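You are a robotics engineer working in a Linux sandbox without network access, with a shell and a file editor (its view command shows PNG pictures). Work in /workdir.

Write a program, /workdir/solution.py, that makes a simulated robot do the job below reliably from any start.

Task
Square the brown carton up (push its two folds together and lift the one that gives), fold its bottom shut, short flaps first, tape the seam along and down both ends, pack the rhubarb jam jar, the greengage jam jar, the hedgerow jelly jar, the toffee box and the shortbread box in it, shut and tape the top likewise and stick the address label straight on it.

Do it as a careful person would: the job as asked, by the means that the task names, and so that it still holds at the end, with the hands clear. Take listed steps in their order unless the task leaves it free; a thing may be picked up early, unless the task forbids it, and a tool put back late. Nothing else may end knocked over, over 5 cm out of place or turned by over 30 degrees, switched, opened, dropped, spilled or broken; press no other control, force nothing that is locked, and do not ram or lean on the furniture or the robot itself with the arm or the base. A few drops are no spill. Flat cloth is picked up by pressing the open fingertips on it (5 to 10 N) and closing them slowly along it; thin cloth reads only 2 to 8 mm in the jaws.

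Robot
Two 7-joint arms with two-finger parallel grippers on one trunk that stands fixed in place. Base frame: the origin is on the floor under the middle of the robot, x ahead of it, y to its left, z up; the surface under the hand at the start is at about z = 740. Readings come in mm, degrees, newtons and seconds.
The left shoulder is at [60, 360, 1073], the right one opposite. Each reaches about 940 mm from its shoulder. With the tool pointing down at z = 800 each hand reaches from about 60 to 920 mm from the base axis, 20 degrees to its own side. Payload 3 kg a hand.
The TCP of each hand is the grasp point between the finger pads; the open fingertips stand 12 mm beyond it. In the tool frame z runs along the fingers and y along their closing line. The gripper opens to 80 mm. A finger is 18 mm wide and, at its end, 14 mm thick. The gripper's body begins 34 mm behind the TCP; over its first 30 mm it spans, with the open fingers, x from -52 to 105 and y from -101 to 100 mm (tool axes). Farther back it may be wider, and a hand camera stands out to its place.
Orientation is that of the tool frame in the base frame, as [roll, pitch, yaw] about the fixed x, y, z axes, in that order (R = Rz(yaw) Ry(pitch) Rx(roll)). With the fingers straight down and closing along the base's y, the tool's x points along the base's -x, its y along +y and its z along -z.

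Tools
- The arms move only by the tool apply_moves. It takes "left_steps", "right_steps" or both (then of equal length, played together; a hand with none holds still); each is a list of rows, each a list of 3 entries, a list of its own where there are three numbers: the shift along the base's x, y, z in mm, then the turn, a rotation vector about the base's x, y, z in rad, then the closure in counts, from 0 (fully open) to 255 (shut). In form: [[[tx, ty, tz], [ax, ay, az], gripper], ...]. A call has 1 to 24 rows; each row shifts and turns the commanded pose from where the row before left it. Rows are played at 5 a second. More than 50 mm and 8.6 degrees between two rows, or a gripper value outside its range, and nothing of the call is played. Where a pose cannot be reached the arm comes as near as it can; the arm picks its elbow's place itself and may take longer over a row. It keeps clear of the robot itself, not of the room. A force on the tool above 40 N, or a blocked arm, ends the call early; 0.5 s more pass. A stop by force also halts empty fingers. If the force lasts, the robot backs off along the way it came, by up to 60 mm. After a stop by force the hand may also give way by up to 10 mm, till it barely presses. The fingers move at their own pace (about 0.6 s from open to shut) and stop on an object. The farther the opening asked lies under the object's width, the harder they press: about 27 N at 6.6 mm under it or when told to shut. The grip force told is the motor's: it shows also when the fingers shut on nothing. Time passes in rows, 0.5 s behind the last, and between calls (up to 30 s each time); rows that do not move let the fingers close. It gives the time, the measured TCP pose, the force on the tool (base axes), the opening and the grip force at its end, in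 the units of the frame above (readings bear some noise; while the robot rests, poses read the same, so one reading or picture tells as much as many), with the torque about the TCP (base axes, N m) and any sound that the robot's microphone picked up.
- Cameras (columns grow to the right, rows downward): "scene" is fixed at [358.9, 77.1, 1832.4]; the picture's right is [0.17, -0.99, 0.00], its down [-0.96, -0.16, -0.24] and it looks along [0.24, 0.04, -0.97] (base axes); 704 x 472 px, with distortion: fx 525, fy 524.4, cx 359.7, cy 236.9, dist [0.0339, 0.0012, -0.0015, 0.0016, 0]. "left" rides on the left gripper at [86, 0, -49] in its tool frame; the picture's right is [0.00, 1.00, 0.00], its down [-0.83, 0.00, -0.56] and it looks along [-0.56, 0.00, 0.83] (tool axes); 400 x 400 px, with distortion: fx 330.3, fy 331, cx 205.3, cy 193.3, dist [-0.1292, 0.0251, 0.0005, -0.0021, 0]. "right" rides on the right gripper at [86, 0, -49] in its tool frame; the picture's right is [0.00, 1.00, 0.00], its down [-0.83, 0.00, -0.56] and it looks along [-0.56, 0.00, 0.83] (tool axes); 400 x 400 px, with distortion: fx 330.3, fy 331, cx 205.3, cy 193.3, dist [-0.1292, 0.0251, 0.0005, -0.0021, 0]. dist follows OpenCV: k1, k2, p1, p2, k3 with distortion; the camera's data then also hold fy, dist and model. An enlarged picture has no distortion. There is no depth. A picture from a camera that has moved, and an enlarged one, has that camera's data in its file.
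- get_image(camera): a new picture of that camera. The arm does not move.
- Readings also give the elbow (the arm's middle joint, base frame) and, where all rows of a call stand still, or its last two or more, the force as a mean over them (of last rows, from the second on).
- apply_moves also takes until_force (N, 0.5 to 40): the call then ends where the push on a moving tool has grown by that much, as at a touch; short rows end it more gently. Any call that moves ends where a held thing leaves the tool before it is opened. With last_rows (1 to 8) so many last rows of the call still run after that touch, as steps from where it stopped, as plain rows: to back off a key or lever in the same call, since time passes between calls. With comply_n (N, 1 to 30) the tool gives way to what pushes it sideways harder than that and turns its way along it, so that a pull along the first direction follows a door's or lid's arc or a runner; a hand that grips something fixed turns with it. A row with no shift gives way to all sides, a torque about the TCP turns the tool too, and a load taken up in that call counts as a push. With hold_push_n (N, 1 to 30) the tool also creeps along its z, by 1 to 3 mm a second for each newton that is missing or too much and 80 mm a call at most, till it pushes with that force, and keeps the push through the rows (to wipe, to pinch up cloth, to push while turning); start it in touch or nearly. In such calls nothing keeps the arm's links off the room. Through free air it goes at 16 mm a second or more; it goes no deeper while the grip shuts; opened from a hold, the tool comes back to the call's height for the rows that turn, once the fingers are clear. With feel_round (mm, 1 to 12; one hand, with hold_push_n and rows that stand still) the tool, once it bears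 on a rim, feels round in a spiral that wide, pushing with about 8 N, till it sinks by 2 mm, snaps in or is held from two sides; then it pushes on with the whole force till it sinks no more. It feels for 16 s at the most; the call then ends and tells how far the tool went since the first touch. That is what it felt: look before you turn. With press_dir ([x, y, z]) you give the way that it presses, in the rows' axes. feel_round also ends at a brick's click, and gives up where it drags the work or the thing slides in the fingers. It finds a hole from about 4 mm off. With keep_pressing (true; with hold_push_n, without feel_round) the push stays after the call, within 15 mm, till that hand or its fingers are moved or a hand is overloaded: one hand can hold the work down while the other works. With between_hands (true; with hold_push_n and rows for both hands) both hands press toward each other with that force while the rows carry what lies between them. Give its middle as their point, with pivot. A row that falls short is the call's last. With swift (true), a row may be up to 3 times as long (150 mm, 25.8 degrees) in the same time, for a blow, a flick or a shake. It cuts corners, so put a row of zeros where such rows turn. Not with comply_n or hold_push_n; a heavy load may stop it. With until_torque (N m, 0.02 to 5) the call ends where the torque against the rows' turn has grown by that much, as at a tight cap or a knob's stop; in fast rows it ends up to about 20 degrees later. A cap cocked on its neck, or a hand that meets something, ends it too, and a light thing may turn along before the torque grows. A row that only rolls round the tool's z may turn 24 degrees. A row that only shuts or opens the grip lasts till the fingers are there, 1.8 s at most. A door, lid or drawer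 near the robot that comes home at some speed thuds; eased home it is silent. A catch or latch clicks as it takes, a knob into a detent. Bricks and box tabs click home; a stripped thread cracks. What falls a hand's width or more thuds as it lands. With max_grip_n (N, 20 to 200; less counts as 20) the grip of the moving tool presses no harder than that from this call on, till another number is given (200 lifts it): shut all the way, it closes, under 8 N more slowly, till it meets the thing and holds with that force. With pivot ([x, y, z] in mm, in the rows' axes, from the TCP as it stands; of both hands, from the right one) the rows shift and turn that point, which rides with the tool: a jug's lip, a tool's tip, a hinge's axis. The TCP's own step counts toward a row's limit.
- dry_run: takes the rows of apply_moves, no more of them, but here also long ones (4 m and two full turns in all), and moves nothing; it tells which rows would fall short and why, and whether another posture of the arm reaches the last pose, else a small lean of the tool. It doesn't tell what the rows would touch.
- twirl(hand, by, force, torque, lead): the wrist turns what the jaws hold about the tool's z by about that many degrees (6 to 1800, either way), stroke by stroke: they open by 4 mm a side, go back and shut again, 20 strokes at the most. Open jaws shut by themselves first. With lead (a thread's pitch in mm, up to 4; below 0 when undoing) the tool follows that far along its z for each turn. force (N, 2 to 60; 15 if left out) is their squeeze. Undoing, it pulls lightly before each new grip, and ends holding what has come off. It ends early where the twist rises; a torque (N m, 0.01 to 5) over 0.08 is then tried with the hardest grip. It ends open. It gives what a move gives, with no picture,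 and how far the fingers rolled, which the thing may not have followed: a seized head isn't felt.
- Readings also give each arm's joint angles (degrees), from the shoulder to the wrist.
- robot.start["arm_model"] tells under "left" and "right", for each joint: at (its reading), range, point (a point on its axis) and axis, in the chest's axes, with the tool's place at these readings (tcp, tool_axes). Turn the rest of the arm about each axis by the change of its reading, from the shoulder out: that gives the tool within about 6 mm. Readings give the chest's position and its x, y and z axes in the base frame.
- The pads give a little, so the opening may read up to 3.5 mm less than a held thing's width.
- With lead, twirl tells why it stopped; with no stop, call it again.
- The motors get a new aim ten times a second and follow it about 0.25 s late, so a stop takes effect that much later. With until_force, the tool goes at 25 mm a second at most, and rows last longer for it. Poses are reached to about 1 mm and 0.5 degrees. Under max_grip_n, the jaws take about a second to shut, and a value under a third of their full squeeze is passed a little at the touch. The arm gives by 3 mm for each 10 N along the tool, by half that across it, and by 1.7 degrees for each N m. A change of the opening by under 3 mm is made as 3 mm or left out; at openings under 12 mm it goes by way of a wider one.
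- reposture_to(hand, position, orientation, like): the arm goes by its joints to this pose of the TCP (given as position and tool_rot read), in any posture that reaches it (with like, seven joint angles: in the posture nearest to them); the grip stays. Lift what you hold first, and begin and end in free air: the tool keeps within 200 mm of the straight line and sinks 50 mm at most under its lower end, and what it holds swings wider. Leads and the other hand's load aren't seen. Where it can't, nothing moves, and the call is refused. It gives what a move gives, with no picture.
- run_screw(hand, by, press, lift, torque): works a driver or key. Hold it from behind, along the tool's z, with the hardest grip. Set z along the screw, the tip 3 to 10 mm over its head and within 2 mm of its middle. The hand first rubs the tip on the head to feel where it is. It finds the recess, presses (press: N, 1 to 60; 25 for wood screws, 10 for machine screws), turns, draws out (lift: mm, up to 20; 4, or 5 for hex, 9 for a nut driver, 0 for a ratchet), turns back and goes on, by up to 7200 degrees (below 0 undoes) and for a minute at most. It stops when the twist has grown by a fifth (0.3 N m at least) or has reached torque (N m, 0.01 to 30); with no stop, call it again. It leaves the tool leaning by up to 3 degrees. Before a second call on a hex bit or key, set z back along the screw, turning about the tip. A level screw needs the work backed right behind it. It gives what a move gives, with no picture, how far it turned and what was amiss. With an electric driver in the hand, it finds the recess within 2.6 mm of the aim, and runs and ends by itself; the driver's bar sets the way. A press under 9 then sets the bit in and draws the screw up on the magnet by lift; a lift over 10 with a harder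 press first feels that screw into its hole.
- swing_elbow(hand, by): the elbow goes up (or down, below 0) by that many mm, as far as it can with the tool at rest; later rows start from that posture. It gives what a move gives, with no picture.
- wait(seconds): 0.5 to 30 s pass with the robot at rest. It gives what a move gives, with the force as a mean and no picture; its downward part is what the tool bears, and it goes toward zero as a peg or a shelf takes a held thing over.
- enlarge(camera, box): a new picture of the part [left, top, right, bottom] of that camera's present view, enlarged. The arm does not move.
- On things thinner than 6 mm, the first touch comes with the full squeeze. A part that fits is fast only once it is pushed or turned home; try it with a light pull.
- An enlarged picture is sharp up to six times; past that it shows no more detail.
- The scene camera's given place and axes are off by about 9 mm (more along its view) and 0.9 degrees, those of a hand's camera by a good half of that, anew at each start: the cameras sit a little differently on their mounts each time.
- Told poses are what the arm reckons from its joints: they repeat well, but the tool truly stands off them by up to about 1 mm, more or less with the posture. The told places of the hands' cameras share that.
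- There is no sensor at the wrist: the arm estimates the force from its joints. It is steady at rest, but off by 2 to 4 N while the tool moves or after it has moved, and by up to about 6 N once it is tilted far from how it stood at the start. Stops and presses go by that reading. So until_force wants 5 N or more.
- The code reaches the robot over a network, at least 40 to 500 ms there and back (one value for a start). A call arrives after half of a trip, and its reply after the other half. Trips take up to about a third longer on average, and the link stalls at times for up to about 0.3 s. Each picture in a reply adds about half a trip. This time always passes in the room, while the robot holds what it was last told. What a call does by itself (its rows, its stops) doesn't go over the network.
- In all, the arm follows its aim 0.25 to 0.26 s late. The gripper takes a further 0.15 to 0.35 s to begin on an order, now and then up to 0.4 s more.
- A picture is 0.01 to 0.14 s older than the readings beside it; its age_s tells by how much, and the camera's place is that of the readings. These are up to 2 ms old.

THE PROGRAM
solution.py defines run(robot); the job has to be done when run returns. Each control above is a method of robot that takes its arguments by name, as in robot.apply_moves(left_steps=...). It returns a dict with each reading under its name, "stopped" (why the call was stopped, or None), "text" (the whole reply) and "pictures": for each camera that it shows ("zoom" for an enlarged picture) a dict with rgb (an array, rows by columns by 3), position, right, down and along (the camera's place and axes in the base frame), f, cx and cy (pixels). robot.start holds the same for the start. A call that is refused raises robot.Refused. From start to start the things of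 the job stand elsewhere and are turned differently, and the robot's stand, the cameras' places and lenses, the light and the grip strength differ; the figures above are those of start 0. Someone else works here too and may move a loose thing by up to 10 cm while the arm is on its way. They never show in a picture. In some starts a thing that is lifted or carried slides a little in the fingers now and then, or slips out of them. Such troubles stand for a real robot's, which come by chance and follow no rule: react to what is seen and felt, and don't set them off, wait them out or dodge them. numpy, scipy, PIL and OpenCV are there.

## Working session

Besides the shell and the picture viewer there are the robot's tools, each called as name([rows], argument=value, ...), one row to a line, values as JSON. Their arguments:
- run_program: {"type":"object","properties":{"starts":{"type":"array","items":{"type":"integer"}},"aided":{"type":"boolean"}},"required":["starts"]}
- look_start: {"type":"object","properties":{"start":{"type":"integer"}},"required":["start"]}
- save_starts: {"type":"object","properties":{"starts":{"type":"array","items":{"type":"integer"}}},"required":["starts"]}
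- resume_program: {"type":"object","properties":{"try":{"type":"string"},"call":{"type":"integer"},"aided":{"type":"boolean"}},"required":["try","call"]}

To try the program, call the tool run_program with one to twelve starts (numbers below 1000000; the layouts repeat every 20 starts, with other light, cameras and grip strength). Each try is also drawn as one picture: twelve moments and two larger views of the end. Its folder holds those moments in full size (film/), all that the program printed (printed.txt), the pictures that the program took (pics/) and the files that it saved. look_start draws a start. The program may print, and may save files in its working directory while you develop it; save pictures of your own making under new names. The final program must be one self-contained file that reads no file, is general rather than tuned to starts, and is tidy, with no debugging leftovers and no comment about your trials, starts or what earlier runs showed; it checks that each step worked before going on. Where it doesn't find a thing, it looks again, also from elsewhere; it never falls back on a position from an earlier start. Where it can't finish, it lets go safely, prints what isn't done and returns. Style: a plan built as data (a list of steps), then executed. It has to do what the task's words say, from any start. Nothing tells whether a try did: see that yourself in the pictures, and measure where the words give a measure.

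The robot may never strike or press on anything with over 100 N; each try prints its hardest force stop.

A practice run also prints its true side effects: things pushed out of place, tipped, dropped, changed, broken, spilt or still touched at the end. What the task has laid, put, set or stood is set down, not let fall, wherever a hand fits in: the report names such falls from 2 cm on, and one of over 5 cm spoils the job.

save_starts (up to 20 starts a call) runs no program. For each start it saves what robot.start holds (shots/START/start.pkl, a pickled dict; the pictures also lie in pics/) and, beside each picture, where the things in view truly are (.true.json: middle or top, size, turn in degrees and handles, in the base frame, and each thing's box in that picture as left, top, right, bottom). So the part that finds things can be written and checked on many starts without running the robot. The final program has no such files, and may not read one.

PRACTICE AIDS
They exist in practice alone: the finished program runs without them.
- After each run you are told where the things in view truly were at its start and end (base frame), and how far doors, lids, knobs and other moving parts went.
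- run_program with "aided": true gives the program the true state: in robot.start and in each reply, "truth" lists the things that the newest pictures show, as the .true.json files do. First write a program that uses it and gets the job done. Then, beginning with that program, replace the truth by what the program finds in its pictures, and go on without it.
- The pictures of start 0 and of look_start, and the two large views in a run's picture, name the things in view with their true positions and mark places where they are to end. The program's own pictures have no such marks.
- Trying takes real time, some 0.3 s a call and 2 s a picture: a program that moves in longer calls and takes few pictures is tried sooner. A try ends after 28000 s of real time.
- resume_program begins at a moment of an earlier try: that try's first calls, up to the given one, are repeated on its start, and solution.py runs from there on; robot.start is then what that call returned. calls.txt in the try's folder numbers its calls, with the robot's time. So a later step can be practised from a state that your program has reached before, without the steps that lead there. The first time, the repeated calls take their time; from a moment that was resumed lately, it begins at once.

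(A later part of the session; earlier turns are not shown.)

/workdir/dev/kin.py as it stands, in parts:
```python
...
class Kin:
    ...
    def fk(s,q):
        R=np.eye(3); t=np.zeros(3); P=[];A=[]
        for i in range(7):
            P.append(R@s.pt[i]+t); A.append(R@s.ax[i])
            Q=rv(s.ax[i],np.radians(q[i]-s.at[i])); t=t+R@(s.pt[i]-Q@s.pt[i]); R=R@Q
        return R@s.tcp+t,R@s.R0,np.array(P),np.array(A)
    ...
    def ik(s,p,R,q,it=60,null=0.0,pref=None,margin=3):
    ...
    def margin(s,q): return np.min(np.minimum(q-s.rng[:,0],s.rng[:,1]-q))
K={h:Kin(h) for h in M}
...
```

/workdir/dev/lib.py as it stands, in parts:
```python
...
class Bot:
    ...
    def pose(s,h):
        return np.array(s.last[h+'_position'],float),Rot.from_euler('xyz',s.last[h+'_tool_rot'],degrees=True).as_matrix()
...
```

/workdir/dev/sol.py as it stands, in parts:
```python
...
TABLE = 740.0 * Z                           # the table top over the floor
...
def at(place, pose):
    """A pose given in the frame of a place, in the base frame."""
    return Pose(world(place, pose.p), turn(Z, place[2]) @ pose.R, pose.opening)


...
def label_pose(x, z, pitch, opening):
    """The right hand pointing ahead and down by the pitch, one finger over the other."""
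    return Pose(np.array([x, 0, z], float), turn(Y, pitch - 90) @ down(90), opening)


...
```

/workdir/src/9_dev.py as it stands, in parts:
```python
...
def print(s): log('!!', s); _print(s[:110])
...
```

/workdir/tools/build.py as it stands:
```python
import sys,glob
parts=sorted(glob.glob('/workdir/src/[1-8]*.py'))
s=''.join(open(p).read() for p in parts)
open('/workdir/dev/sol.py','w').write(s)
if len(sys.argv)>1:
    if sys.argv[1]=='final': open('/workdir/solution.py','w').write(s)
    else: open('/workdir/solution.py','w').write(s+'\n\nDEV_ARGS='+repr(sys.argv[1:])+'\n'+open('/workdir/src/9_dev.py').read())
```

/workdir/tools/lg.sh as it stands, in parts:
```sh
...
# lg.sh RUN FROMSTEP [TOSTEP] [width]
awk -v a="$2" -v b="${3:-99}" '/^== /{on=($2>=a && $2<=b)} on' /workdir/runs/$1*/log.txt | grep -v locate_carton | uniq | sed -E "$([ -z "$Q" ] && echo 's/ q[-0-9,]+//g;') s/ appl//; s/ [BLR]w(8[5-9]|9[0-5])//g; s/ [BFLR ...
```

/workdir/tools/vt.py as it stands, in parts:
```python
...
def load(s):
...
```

```bash
cd /workdir && cat > /tmp/lab.py <<'E'
import json,glob,sys
sys.path.insert(0,'/workdir/dev')
from kin import *
print(K['right'].rng)
for s in range(20):
    T={}
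    for f in glob.glob(f'/workdir/shots/{s}/pics/*.true.json')+glob.glob(f'/workdir/shots/{s}/*.true.json'):
        d=json.load(open(f))
        for t in (d if isinstance(d,list) else d.get('things',[])): T[t['name']]=t
    l=T.get('address label'); g=T.get('tape gun') or [v for k,v in T.items() if 'gun' in k][0]
    print(s,l and (l['centre'],l['yaw']),g['centre'],g['yaw'])
E
python3 /tmp/lab.py
```

```text
[[-164.  164.]
 [ -99.   99.]
 [-164.  164.]
 [   6.  174.]
 [-164.  164.]
 [ -33.  179.]
 [-209.  119.]]
0 ([735.0, -370.0, 815.0], -90.0) [688.0, -204.0, 769.0] -2.0
1 ([569.0, -377.0, 815.0], -90.0) [544.0, -187.0, 769.0] 17.0
2 None [619.0, -373.0, 769.0] 5.0
3 ([685.0, -470.0, 815.0], -90.0) [615.0, -311.0, 769.0] -1.0
4 ([635.0, -420.0, 815.0], -90.0) [572.0, -269.0, 769.0] 3.0
  File "/tmp/lab.py", line 10, in <module>
    l=T.get('address label'); g=T.get('tape gun') or [v for k,v in T.items() if 'gun' in k][0]
                                                     ~~~~~~~~~~~~~~~~~~~~~~~~~~~~~~~~~~~~~~^^^
IndexError: list index out of range
```

```bash
cd /workdir && cat > /tmp/lab.py <<'E'
import json,glob,sys,pickle,os
out={}
for s in range(20):
    try: T=pickle.load(open(f'/workdir/data/{s}/truth1.pkl','rb'))
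    except Exception as e: print(s,e); continue
    if isinstance(T,list): T={t['name']:t for t in T}
    l=T.get('address label'); g=[v for k,v in T.items() if 'gun' in k][0]
    print(s,l and (l['centre'],l['yaw']),g['centre'],g['yaw'])
E
python3 /tmp/lab.py; cat tools/vt.py | head -30
```

```text
0 ([735.0, -370.0, 815.0], -90.0) [688.0, -204.0, 769.0] -2.0
1 ([569.0, -377.0, 815.0], -90.0) [544.0, -187.0, 769.0] 17.0
2 ([685.0, -520.0, 815.0], -90.0) [619.0, -373.0, 769.0] 5.0
3 ([685.0, -470.0, 815.0], -90.0) [615.0, -311.0, 769.0] -1.0
4 ([635.0, -420.0, 815.0], -90.0) [572.0, -269.0, 769.0] 3.0
5 ([536.0, -475.0, 815.0], -92.0) [526.0, -324.0, 769.0] -2.0
6 ([635.0, -420.0, 815.0], -90.0) [569.0, -273.0, 769.0] 5.0
7 ([581.0, -423.0, 815.0], -91.0) [575.0, -251.0, 769.0] 0.0
8 ([554.0, -471.0, 815.0], -90.0) [566.0, -307.0, 769.0] 6.0
9 ([558.0, -474.0, 815.0], -89.0) [593.0, -257.0, 769.0] -13.0
10 ([663.0, -525.0, 815.0], -87.0) [601.0, -367.0, 769.0] 1.0
11 ([685.0, -370.0, 815.0], -90.0) [619.0, -223.0, 769.0] 5.0
12 ([591.0, -477.0, 815.0], -90.0) [544.0, -312.0, 769.0] 0.0
13 ([519.0, -527.0, 815.0], -91.0) [537.0, -342.0, 769.0] 1.0
14 ([586.0, -472.0, 815.0], -92.0) [503.0, -299.0, 769.0] 8.0
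15 [Errno 2] No such file or directory: '/workdir/data/15/truth1.pkl'
16 ([699.0, -378.0, 815.0], -90.0) [698.0, -216.0, 769.0] -4.0
17 ([546.0, -329.0, 815.0], -90.0) [578.0, -157.0, 769.0] 5.0
18 ([616.0, -424.0, 815.0], -91.0) [599.0, -269.0, 769.0] 6.0
19 ([636.0, -374.0, 815.0], -92.0) [512.0, -208.0, 769.0] -7.0
import sys,pickle,time; sys.path.insert(0,'/workdir/dev')
from sol import *
np.set_printoptions(precision=1,suppress=True,linewidth=200)
def load(s):
    D=lambda n:pickle.load(open(f'/workdir/data/{s}/{n}.pkl','rb'))
    err={h:np.zeros(6) for h in HANDS}; W={h:white_balance(D(f'survey_{h}0')[0]['rgb']) for h in HANDS}
    T=D('truth0')
    def V(n):
        p,tt,r=D(n); h='right' if 'right' in n or n in('gun1','label0') else 'left'
        for t in tt: T[t['name'].replace('brown carton ','')]=t
        return View(h,p,(r[h+'_position']-TABLE,Rotation.from_euler('xyz',r[h+'_tool_rot'],True).as_matrix()),r[h+'_grip_width'],W[h],err)
    return V,T,err
def draw(v,shape,vals,k=1):
    im=np.ascontiguousarray(np.clip(v.image*(.6+.4*v.clear[...,None]),0,255).astype(np.uint8))
    mix,sp,nr=outline(v,[world(vals,s) for s in shape.solids(*vals[3:])],shape.rim,None)
    of=edge_offsets(v,shape.colour,sp,nr,2.5); im=cv2.resize(im,None,fx=k,fy=k,interpolation=cv2.INTER_CUBIC)
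    for p,o in zip(sp,of): cv2.circle(im,tuple(np.int32((p+.5)*k)),1,(0,255,0) if abs(o)<1 else (255,0,0) if np.isnan(o) else (0,0,255),-1)
    return im[:,:,::-1]
```

```bash
cd /workdir && python3 tools/build.py >/dev/null; cat > /tmp/peel.py <<'E'
import sys; sys.path.insert(0,'/workdir/dev')
from sol import *
from kin import K
np.set_printoptions(precision=0,suppress=True,linewidth=200)
k=K['right']
def sols(pose,n=60):
    rng=np.random.default_rng(0); out=[]
    for _ in range(n):
        q0=rng.uniform(k.rng[:,0],k.rng[:,1]); q,e=k.ik(pose.p+TABLE,pose.R,q0,it=80)
        if e<1: 
            P=k.fk(q)[2]; out.append((round(k.margin(q)),q,P[3]-TABLE,P[5]-TABLE))
    return sorted(out,key=lambda t:-t[0])
for lab in [(519,-527,-1),(536,-475,-2),(546,-329,0)]:
    print(lab)
    for x,z in ((-90,89),(-90,170),(-70,240)):
        print(' ',x,z)
        for s in sols(at(lab,label_pose(x,z,50,50)))[:6]: print('    ',*s)
E
python3 /tmp/peel.py
```

```text
(519, -527, -1)
  -90 89
     22 [  56.  -59. -114.  152. -142.   21.  -26.] [ -41. -641.  466.] [ 265. -602.  223.]
     19 [-132.   73.   66.  155. -136.   30.  -44.] [ -94. -642.  394.] [ 248. -585.  208.]
     19 [-122.   56.   66.  151. -145.   19.  -21.] [ -28. -638.  481.] [ 271. -605.  227.]
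     17 [-137.   81.   65.  157. -134.   37.  -53.] [-120. -632.  346.] [ 241. -575.  202.]
     15 [-52.   9.  26. 152. 142.  21. 104.] [ 164. -432.  634.] [ 362. -503.  302.]
     15 [  42.  -84. -115.  157. -134.   39.  -56.] [-128. -627.  329.] [ 239. -572.  201.]
  -90 170
     12 [-142.   75.   80.  162. -116.   37.  -56.] [-132. -615.  402.] [ 239. -571.  282.]
     11 [  37.  -81. -100.  163. -117.   42.  -59.] [-143. -613.  366.] [ 237. -567.  280.]
     11 [-145.   88.   79.  163. -118.   48.  -63.] [-152. -609.  327.] [ 235. -562.  278.]
     11 [ 42. -15. -66. 152. 137.   4. 108.] [  74. -449.  647.] [ 360. -497.  382.]
     11 [  35.  -88. -101.  163. -118.   48.  -63.] [-152. -609.  327.] [ 235. -562.  278.]
     8 [  53.  -30.  -95.  149. -156.   -0.   16.] [  27. -539.  604.] [ 313. -608.  344.]
  -70 240
     20 [  29.  -17.  -74.  152. -112.  -13.  -22.] [  34. -465.  641.] [ 289. -605.  377.]
     14 [ 109.   31. -128.  160.   98.   32. -189.] [  83. -226.  630.] [ 329. -437.  408.]
     13 [ 38. -70. -85. 161. -99.  36. -58.] [-121. -607.  447.] [ 258. -569.  350.]
     13 [-142.   74.   95.  161. -100.   40.  -59.] [-126. -612.  425.] [ 257. -568.  350.]
     10 [ 23. -24. -68. 164. -62.  -8. -74.] [  -1. -468.  635.] [ 251. -547.  344.]
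     9 [ 22. -24. -66. 165. -58.  -8. -78.] [  -2. -466.  636.] [ 250. -540.  343.]
(536, -475, -2)
  -90 89
     17 [-123.   69.   68.  157. -143.   34.  -26.] [ -40. -659.  419.] [ 281. -545.  223.]
     16 [  55.  -73. -113.  158. -142.   38.  -31.] [ -56. -659.  393.] [ 276. -541.  218.]
     15 [-128.   80.   66.  159. -141.   42.  -38.] [ -75. -656.  358.] [ 270. -536.  213.]
     15 [  52.  -79. -114.  159. -141.   42.  -37.] [ -75. -656.  359.] [ 270. -536.  213.]
     7 [ -86.  -92.  113.  166.  151.   75. -167.] [113. -41. 290.] [ 301. -381.  235.]
     7 [  46.  -92. -117.  161. -141.   50.  -49.] [-107. -637.  287.] [ 260. -523.  205.]
  -90 170
     18 [  55.  -29.  -90.  153. -146.    7.   14.] [  38. -534.  609.] [ 326. -553.  342.]
     13 [  49.  -58.  -95.  161. -124.   28.  -30.] [ -56. -619.  494.] [ 277. -542.  301.]
     12 [  48.  -66.  -96.  162. -123.   34.  -36.] [ -75. -631.  455.] [ 271. -537.  296.]
     11 [-133.   70.   83.  163. -123.   38.  -38.] [ -84. -635.  434.] [ 269. -535.  293.]
     10 [  46.  -75.  -98.  164. -123.   42.  -42.] [ -95. -639.  402.] [ 266. -531.  291.]
     9 [-135.   82.   81.  165. -123.   47.  -46.] [-106. -640.  366.] [ 263. -527.  288.]
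  -70 240
     17 [  34.  -27.  -70.  157. -106.    1.  -24.] [   7. -490.  628.] [ 303. -548.  376.]
     16 [  36.  -30.  -73.  158. -104.    4.  -28.] [  -5. -506.  618.] [ 299. -545.  372.]
     14 [  43.  -53.  -80.  160. -103.   25.  -39.] [ -60. -585.  537.] [ 288. -535.  363.]
     13 [-135.   64.   98.  161. -104.   35.  -43.] [ -78. -615.  483.] [ 285. -531.  360.]
     13 [ 115.   34. -122.  161.  103.   28. -182.] [  65. -203.  619.] [ 339. -380.  401.]
     7 [-132.   92.   94.  163. -110.   61.  -51.] [ -92. -649.  327.] [ 279. -521.  355.]
(546, -329, 0)
  -90 89
     16 [ 104.   54.  -71.  158.  148.   35. -182.] [ 69. -79. 499.] [ 326. -241.  250.]
     15 [ -92.   48.   74.  159. -147.   40.   16.] [ 131. -611.  529.] [ 342. -414.  263.]
     13 [  84.  -58. -107.  161. -146.   46.    6.] [ 107. -648.  480.] [ 330. -417.  253.]
     12 [  80.  -68. -108.  162. -146.   52.   -4.] [  82. -672.  426.] [ 318. -417.  244.]
     11 [-104.   76.   70.  163. -147.   56.  -11.] [  61. -683.  381.] [ 310. -415.  237.]
     10 [ 103.  -24. -110.  156. -154.   27.   45.] [ 170. -494.  609.] [ 371. -391.  288.]
  -90 170
     17 [-121.   16.  115.  157. -142.   13.   39.] [  96. -446.  646.] [ 366. -397.  364.]
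     13 [  68.  -33.  -80.  161. -130.   25.   15.] [  76. -538.  606.] [ 340. -414.  343.]
     12 [ 119.   47.  -91.  162.  129.   28. -173.] [  19. -119.  550.] [ 315. -242.  322.]
     11 [  70.  -44.  -84.  163. -128.   33.    4.] [  63. -589.  565.] [ 328. -417.  333.]
     9 [-110.   53.   93.  165. -127.   40.   -3.] [  52. -623.  526.] [ 320. -417.  326.]
     8 [-110.   61.   91.  166. -127.   46.   -8.] [  43. -647.  487.] [ 313. -416.  320.]
  -70 240
     15 [  -9.  -13.    6.  148. -149.   -6.   57.] [  71. -354.  659.] [ 400. -377.  446.]
     13 [-127.   35.  117.  161. -106.   21.   -6.] [  29. -523.  614.] [ 335. -416.  392.]
     13 [ 128.   47. -107.  161.  106.   26. -158.] [ -11. -143.  566.] [ 317. -248.  377.]
     12 [  61.  -47.  -70.  162. -107.   33.  -12.] [  24. -582.  570.] [ 329. -415.  387.]
     11 [  66.  -60.  -74.  163. -109.   45.  -17.] [  23. -633.  509.] [ 323. -413.  382.]
     10 [-112.   71.  103.  164. -111.   55.  -21.] [  26. -662.  453.] [ 319. -411.  379.]
```

```bash
cd /workdir && awk '/^== 6/{on=1} on' runs/063_start57/log.txt | cut -c1-260 | sed -E 's/ q[-0-9,]+//g' | head -90; ls runs/063_start57/views | tail -20
```

```text
== 6 square the carton up @98 t=165 
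99 square_up:1021 appl |l 504,396,113 F3,-2,-0 w55 |r 501,10,120 F0,-0,1 w80 (502,262,742 y-90.0 t0) Bw178  
100 square_up:1022 appl |l 503,392,16 F1,-1,3 w55 |r 502,13,25 F-0,0,1 w80 (502,262,742 y-90.0 t0) Bw178  
101 square_up:1023 appl |l 503,383,13 F2,1,2 w55 |r 503,23,21 F-0,-2,-1 w80 (501,260,742 y-90.0 t0) Bw178 ['stops so far: 1, the hardest at 40 N'] stopped in row 6 (left hand): the force on the tool passed its lim
!! square the carton up: stopped in row 6 (left hand): the force on the tool passed its limit at 40 N (the readings are from after the stop)
   est [502.2 180.4  -0.1] goods {'shor': [-1.0, -2.0], 'toff': [-1.0, -2.0], 'hedg': [-0.0, -1.0], 'gree': [-0.0, -4.0], 'rhub': [0.0, -2.0]}
== 6 square the carton up @101 t=175 AGAIN
102 locate_carton:722 appl |l 502,382,123 F1,-0,0 w55 |r 503,23,123 F-0,0,-0 w80 (489,263,798 y-88.0 t26) Bw178 ['stops so far: 1, the hardest at 40 N'] 
103 locate_carton:725 repo |l 401,398,318 F0,-1,0 w55 (476,264,742 y-88.0 t0) Bw178 ['heard: thud', 'stops so far: 1, the hardest at 40 N'] 
104 locate_carton:726 appl |l 401,398,318 F0,-1,0 w80 (476,264,742 y-88.0 t0) Bw178 ['stops so far: 1, the hardest at 40 N'] 
106 locate_carton:725 repo |r 400,-37,318 F0,1,-2 w80 (476,264,742 y-88.0 t0) Bw178 ['stops so far: 1, the hardest at 40 N'] 
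107 locate_carton:726 appl |r 401,-37,318 F0,1,-2 w80 (476,264,742 y-88.0 t0) Bw178 ['stops so far: 1, the hardest at 40 N'] 
   fit card [502.2 180.4  -0.1] -> [478.6 181.9   1.6] [91 81]
   fit card [478.2 180.4  -0.1] -> [478.6 181.8   1.6] [90 81]
109 slide_carton:981 appl |l 476,306,47 F-0,-2,0 w80 |r 482,57,49 F1,1,-0 w80 (476,264,742 y-88.0 t0) Bw178 ['stops so far: 1, the hardest at 40 N'] 
110 slide_carton:982 appl |l 476,307,22 F-4,0,15 w80 |r 482,56,25 F-2,-5,13 w80 (476,264,742 y-88.0 t0) Bw178 ['stops so far: 1, the hardest at 40 N'] 
111 slide_carton:985 appl |l 499,306,22 F-5,4,13 w80 |r 499,56,25 F-6,-2,11 w80 (498,263,742 y-90.0 t0) Bw178 ['stops so far: 1, the hardest at 40 N'] 
112 locate_carton:722 appl |l 500,305,122 F0,-1,0 w80 |r 500,55,122 F1,1,-0 w80 (498,263,742 y-90.0 t0) Bw178 ['stops so far: 1, the hardest at 40 N'] 
113 locate_carton:725 repo |l 398,398,318 F-2,-2,1 w80 (498,263,742 y-90.0 t0) Bw178 ['stops so far: 1, the hardest at 40 N'] 
114 locate_carton:726 appl |l 398,398,318 F-2,-1,1 w80 (498,263,742 y-90.0 t0) Bw178 ['stops so far: 1, the hardest at 40 N'] 
116 locate_carton:725 repo |r 399,-38,318 F1,1,-1 w80 (498,263,742 y-90.0 t0) Bw178 ['stops so far: 1, the hardest at 40 N'] 
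117 locate_carton:726 appl |r 398,-38,318 F1,1,-1 w80 (498,263,742 y-90.0 t0) Bw178 ['stops so far: 1, the hardest at 40 N'] 
   fit card [500. 180.   0.] -> [499.4 180.7   0.2] [91 77]
   fit card [500. 180.   0.] -> [499.4 180.7   0.2] [91 77]
119 square_up:1021 appl |l 500,397,112 F1,-1,2 w55 |r 499,10,119 F0,0,1 w80 (498,263,742 y-90.0 t0) Bw178 ['stops so far: 1, the hardest at 40 N'] 
120 square_up:1022 appl |l 499,393,16 F-1,-1,1 w55 |r 499,14,25 F-0,1,1 w80 (498,263,742 y-90.0 t0) Bw178 ['stops so far: 1, the hardest at 40 N'] 
121 square_up:1023 appl |l 500,382,13 F-1,34,2 w55 |r 501,24,21 F-2,-32,3 w80 (499,260,742 y-90.0 t0) Bw177 Lw3 Rw3 ['stops so far: 1, the hardest at 40 N'] 
122 square_up:1033 appl |l 499,389,16 F1,-0,-0 w55 |r 500,115,162 F-0,-2,-1 w80 (499,261,746 y-89.0 t2) Bw113 Lw67 Rw67 ['stops so far: 1, the hardest at 40 N'] 
123 square_up:1033 appl |l 500,391,16 F3,1,-0 w55 |r 500,170,177 F-1,-3,1 w80 (499,261,746 y-89.0 t2) Bw92 Lw88 Rw88 ['stops so far: 1, the hardest at 40 N'] 
124 square_up:1034 appl |l 499,391,25 F2,2,-4 w55 (499,261,751 y-89.0 t4) Bw90 Lw90 Rw90 ['stops so far: 1, the hardest at 40 N'] 
125 square_up:1036 appl |l 500,311,25 F1,1,-1 w55 |r 499,90,177 F-1,-1,-0 w80 (499,181,751 y-90.0 t4) Bw89 Lw91 Rw91 ['stops so far: 1, the hardest at 40 N'] 
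126 square_up:1037 appl |r 500,93,171 F-1,-1,2 w80 (499,180,742 y-90.0 t0) Bw92 Lw88 Rw88 ['stops so far: 1, the hardest at 40 N'] 
127 square_up:1038 appl |l 499,450,272 F0,-2,-1 w55 (499,180,742 y-90.0 t0) Bw92 Rw88 ['stops so far: 1, the hardest at 40 N'] 
128 overbend:1009 appl |r 499,207,142 F0,-1,2 w80 (499,181,742 y-90.0 t0) Bw50 Lw130 Rw130 ['stops so far: 1, the hardest at 40 N'] 
129 overbend:1010 wait (499,181,742 y-90.0 t0) Bw50 Lw130 Rw130 ['stops so far: 1, the hardest at 40 N'] 
130 overbend:1011 appl |r 500,79,192 F1,1,-1 w80 (499,181,742 y-90.0 t0) Bw100 Lw80 Rw80 ['stops so far: 1, the hardest at 40 N'] 
131 locate_carton:722 appl |l 500,450,277 F-0,-1,-0 w55 |r 499,79,277 F0,1,-0 w80 (499,181,742 y-90.0 t0) Bw100 Lw80 Rw80 ['stops so far: 1, the hardest at 40 N'] 
132 locate_carton:725 repo |l 398,389,395 F-0,0,1 w55 (499,181,742 y-90.0 t0) Bw100 Lw80 Rw80 ['stops so far: 1, the hardest at 40 N'] 
133 locate_carton:726 appl |l 398,388,395 F-0,0,0 w80 (499,181,742 y-90.0 t0) Bw100 Lw80 Rw80 ['stops so far: 1, the hardest at 40 N'] 
135 locate_carton:725 repo |r 398,-47,395 F1,1,-1 w80 (499,181,742 y-90.0 t0) Bw100 Lw80 Rw80 ['stops so far: 1, the hardest at 40 N'] 
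136 locate_carton:726 appl |r 398,-47,395 F1,1,-1 w80 (499,181,742 y-90.0 t0) Bw100 Lw80 Rw80 ['stops so far: 1, the hardest at 40 N'] 
   fit card [499.2 170.7   0.2  85. ] -> [499.5 179.7   0.3  80.6] [64 84]
   fit card [499.2 162.7   0.2  85. ] -> [499.5 179.7   0.3  80.6] [64 83]
   est [499.5 170.4   0.3] goods {'shor': [-1.0, -2.0], 'toff': [-1.0, -2.0], 'hedg': [-0.0, -1.0], 'gree': [-0.0, -4.0], 'rhub': [0.0, -2.0]}
== 7 stand it bottom up @137 t=273 
138 turn_over:1070 appl |l 498,369,320 F-1,-2,1 w50 |r 501,-28,320 F1,1,-0 w50 (499,181,742 y-90.0 t0) Bw100 Lw80 Rw80 ['stops so far: 1, the hardest at 40 N'] 
139 turn_over:1072 appl |l 499,318,140 F0,3,2 w50 |r 500,23,140 F-4,-1,-1 w50 (499,181,742 y-90.0 t0) Bw100 Lw80 Rw80 ['stops so far: 1, the hardest at 40 N'] 
140 turn_over:1073 appl |l 499,303,120 F0,11,0 w50 |r 502,39,120 F-5,-12,1 w50 (500,182,742 y-90.0 t0) Bw95 Lw85 Rw85 ['stops so far: 1, the hardest at 40 N'] 
141 turn_over:1074 appl |l 499,303,135 F0,12,-1 w50 |r 502,39,135 F-4,-10,-2 w50 (500,182,757 y-90.0 t0) Bw95 Lw85 Rw85 ['stops so far: 1, the hardest at 40 N'] 
142 turn_over:1075 appl |l 533,300,145 F-1,10,0 w50 |r 538,40,144 F-5,-11,1 w50 (419,170,884 y-89.0 t90) Bw91 Lw89 Rw89 ['stops so far: 1, the hardest at 40 N'] 
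143 turn_over:1076 appl |l 534,301,132 F-2,11,7 w50 |r 538,40,131 F-3,-13,5 w50 (419,169,871 y-89.0 t90) Bw90 Lw90 Rw90 ['stops so far: 1, the hardest at 40 N'] 
144 turn_over:1077 appl |l 533,307,150 F2,1,0 w50 |r 536,35,150 F-5,-0,-2 w50 (418,170,871 y-89.0 t90) Bw90 Lw90 Rw90 ['stops so far: 1, the hardest at 40 N'] 
145 turn_over:1078 appl |l 534,342,301 F1,1,1 w50 |r 535,-0,300 F-5,-1,-1 w50 (418,170,871 y-89.0 t90) Bw90 Lw90 Rw90 ['stops so far: 1, the hardest at 40 N'] 
146 turn_over:1079 appl |l 497,368,321 F-1,-2,1 w80 |r 502,-27,320 F1,1,-0 w80 (418,170,871 y-89.0 t90) Bw90 Lw90 Rw90 ['stops so far: 1, the hardest at 40 N'] 
147 locate_carton:722 appl |l 498,368,372 F0,-2,-1 w80 |r 501,-27,372 F2,0,-1 w80 (418,170,871 y-89.0 t90) Bw90 Lw90 Rw90 ['stops so far: 1, the hardest at 40 N'] 
148 locate_carton:725 repo |l 397,388,443 F0,-0,1 w80 (418,170,871 y-89.0 t90) Bw90 Lw90 Rw90 ['stops so far: 1, the hardest at 40 N'] 
149 locate_carton:726 appl |l 398,388,443 F0,-0,1 w80 (418,170,871 y-89.0 t90) Bw90 Lw90 Rw90 ['stops so far: 1, the hardest at 40 N'] 
151 locate_carton:725 repo |r 398,-47,443 F0,0,-1 w80 (418,170,871 y-89.0 t90) Bw90 Lw90 Rw90 ['stops so far: 1, the hardest at 40 N'] 
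152 locate_carton:726 appl |r 398,-48,443 F-0,0,-1 w80 (418,170,871 y-89.0 t90) Bw90 Lw90 Rw90 ['stops so far: 1, the hardest at 40 N'] 
   fit card [499.5 170.4  90.3   0.    0.    0.    0. ] -> [501.1 170.1  90.6   0.2   0.7  -0.    0.4] [29 68]
   fit card [507.5 170.4  95.3   0.    0.    0.    0. ] -> [501.1 170.1  90.6   0.2   0.7  -0.    0.5] [28 67]
154 locate_carton:725 repo |l 562,402,443 F1,-1,0 w80 (418,170,871 y-89.0 t90) Bw90 Lw90 Rw90 ['stops so far: 1, the hardest at 40 N'] 
155 locate_carton:726 appl |l 562,402,443 F0,-1,0 w80 (418,170,871 y-89.0 t90) Bw90 Lw90 Rw90 ['stops so far: 1, the hardest at 40 N'] 
157 locate_carton:725 repo |r 562,-61,443 F-1,-0,-0 w80 (418,170,871 y-89.0 t90) Bw90 Lw90 Rw90 ['stops so far: 1, the hardest at 40 N'] 
158 locate_carton:726 appl |r 562,-61,443 F-1,-0,-0 w80 (418,170,871 y-89.0 t90) Bw90 Lw90 Rw90 ['stops so far: 1, the hardest at 40 N'] 
   fit card [499.5 170.4  90.3   0.    0.    0.    0. ] -> [500.7 170.3  90.6   0.1  -1.   -1.3   0.1] [22 71 51 88]
   fit card [499.5 170.4  90.3   0.    0.    0.    0. ] -> [500.7 170.3  90.6   0.1  -1.   -1.3   0.1] [22 71 51 88]
   flaps (0, 0, 0, 0) [ 0.  0.  0. 25.]
160 locate_carton:725 repo |l 303,308,442 F-0,-3,0 w80 (418,170,871 y-89.0 t90) Bw90 Lw90 Rw90 ['stops so far: 1, the hardest at 40 N'] 
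161 locate_carton:726 appl |l 303,308,443 F0,-3,0 w80 (418,170,871 y-89.0 t90) Bw90 Lw90 Rw90 ['stops so far: 1, the hardest at 40 N'] 
163 locate_carton:725 repo |r 303,33,442 F1,1,1 w80 (418,170,871 y-89.0 t90) Bw90 Lw90 Rw90 ['stops so far: 1, the hardest at 40 N'] 
164 locate_carton:726 appl |r 303,32,443 F1,0,1 w80 (418,170,871 y-89.0 t90) Bw90 Lw90 Rw90 ['stops so far: 1, the hardest at 40 N'] 
   fit card [500.7 170.3  90.6   0.    0.    0.    0. ] -> [500.7 170.1  90.6   0.4  -0.6  -1.3   0.1] [25 69 49 88 53 68]
   fit card [500.7 170.3  90.6   0.    0.    0.    0. ] -> [500.7 170.1  90.6   0.4  -0.6  -1.3   0.1] [25 69 49 88 53 68]
   flaps (0, 0, 0, 0) [ 5.  0.  0. 30.]
!! stand it bottom up: the carton does not stand open on its end
   est [500.7 170.1  90.6] goods {'shor': [-1.0, -2.0], 'toff': [-1.0, -2.0], 'hedg': [-0.0, -1.0], 'gree': [-0.0, -4.0], 'rhub': [0.0, -2.0]}
== 7 stand it bottom up @165 t=318 AGAIN
166 locate_carton:722 appl |l 303,308,443 F-0,-2,0 w80 |r 303,32,443 F0,0,1 w80 (418,170,871 y-89.0 t90) Bw90 Lw90 Rw90 ['stops so far: 1, the hardest at 40 N'] 
167 locate_carton:725 repo |l 399,388,395 F-0,-1,1 w80 (418,170,871 y-89.0 t90) Bw90 Lw90 Rw90 ['stops so far: 1, the hardest at 40 N'] 
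168 locate_carton:726 appl |l 399,388,395 F-0,-1,1 w80 (418,170,871 y-89.0 t90) Bw90 Lw90 Rw90 ['stops so far: 1, the hardest at 40 N'] 
170 locate_carton:725 repo |r 399,-48,395 F-0,1,0 w80 (418,170,871 y-89.0 t90) Lw90 Rw90 ['stops so far: 1, the hardest at 40 N'] 
171 locate_carton:726 appl |r 399,-48,395 F0,1,0 w80 (418,170,871 y-89.0 t90) Lw90 Rw90 ['stops so far: 1, the hardest at 40 N'] 
   fit card [500.7 170.1  90.6  87. ] -> [465.4 184.4  90.4  72.3] [ 1 16]
   fit card [532.7 210.1  90.6  87. ] -> [536.5 184.6  90.   89.5] [13 32]
173 locate_carton:725 repo |l 563,402,395 F-0,-0,1 w80 (418,170,871 y-89.0 t90) Bw90 Lw90 Rw90 ['stops so far: 1, the hardest at 40 N'] 
174 locate_carton:726 appl |l 563,402,395 F-0,-0,1 w80 (418,170,871 y-89.0 t90) Bw90 Lw90 Rw90 ['stops so far: 1, the hardest at 40 N'] 
176 locate_carton:725 repo |r 564,-62,395 F-1,1,0 w80 (418,170,871 y-89.0 t90) Bw90 Lw90 Rw90 ['stops so far: 1, the hardest at 40 N'] 
177 locate_carton:726 appl |r 563,-62,395 F-0,1,1 w80 (418,170,871 y-89.0 t90) Bw90 Lw90 Rw90 ['stops so far: 1, the hardest at 40 N'] 
   fit card [500.7 170.1  90.6  87. ] -> [495.9 184.5  90.3  82.7] [ 2 13  1 14]
095.pkl
098.pkl
105.pkl
108.pkl
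115.pkl
118.pkl
134.pkl
137.pkl
150.pkl
153.pkl
156.pkl
159.pkl
162.pkl
165.pkl
169.pkl
172.pkl
175.pkl
178.pkl
181.pkl
184.pkl
```

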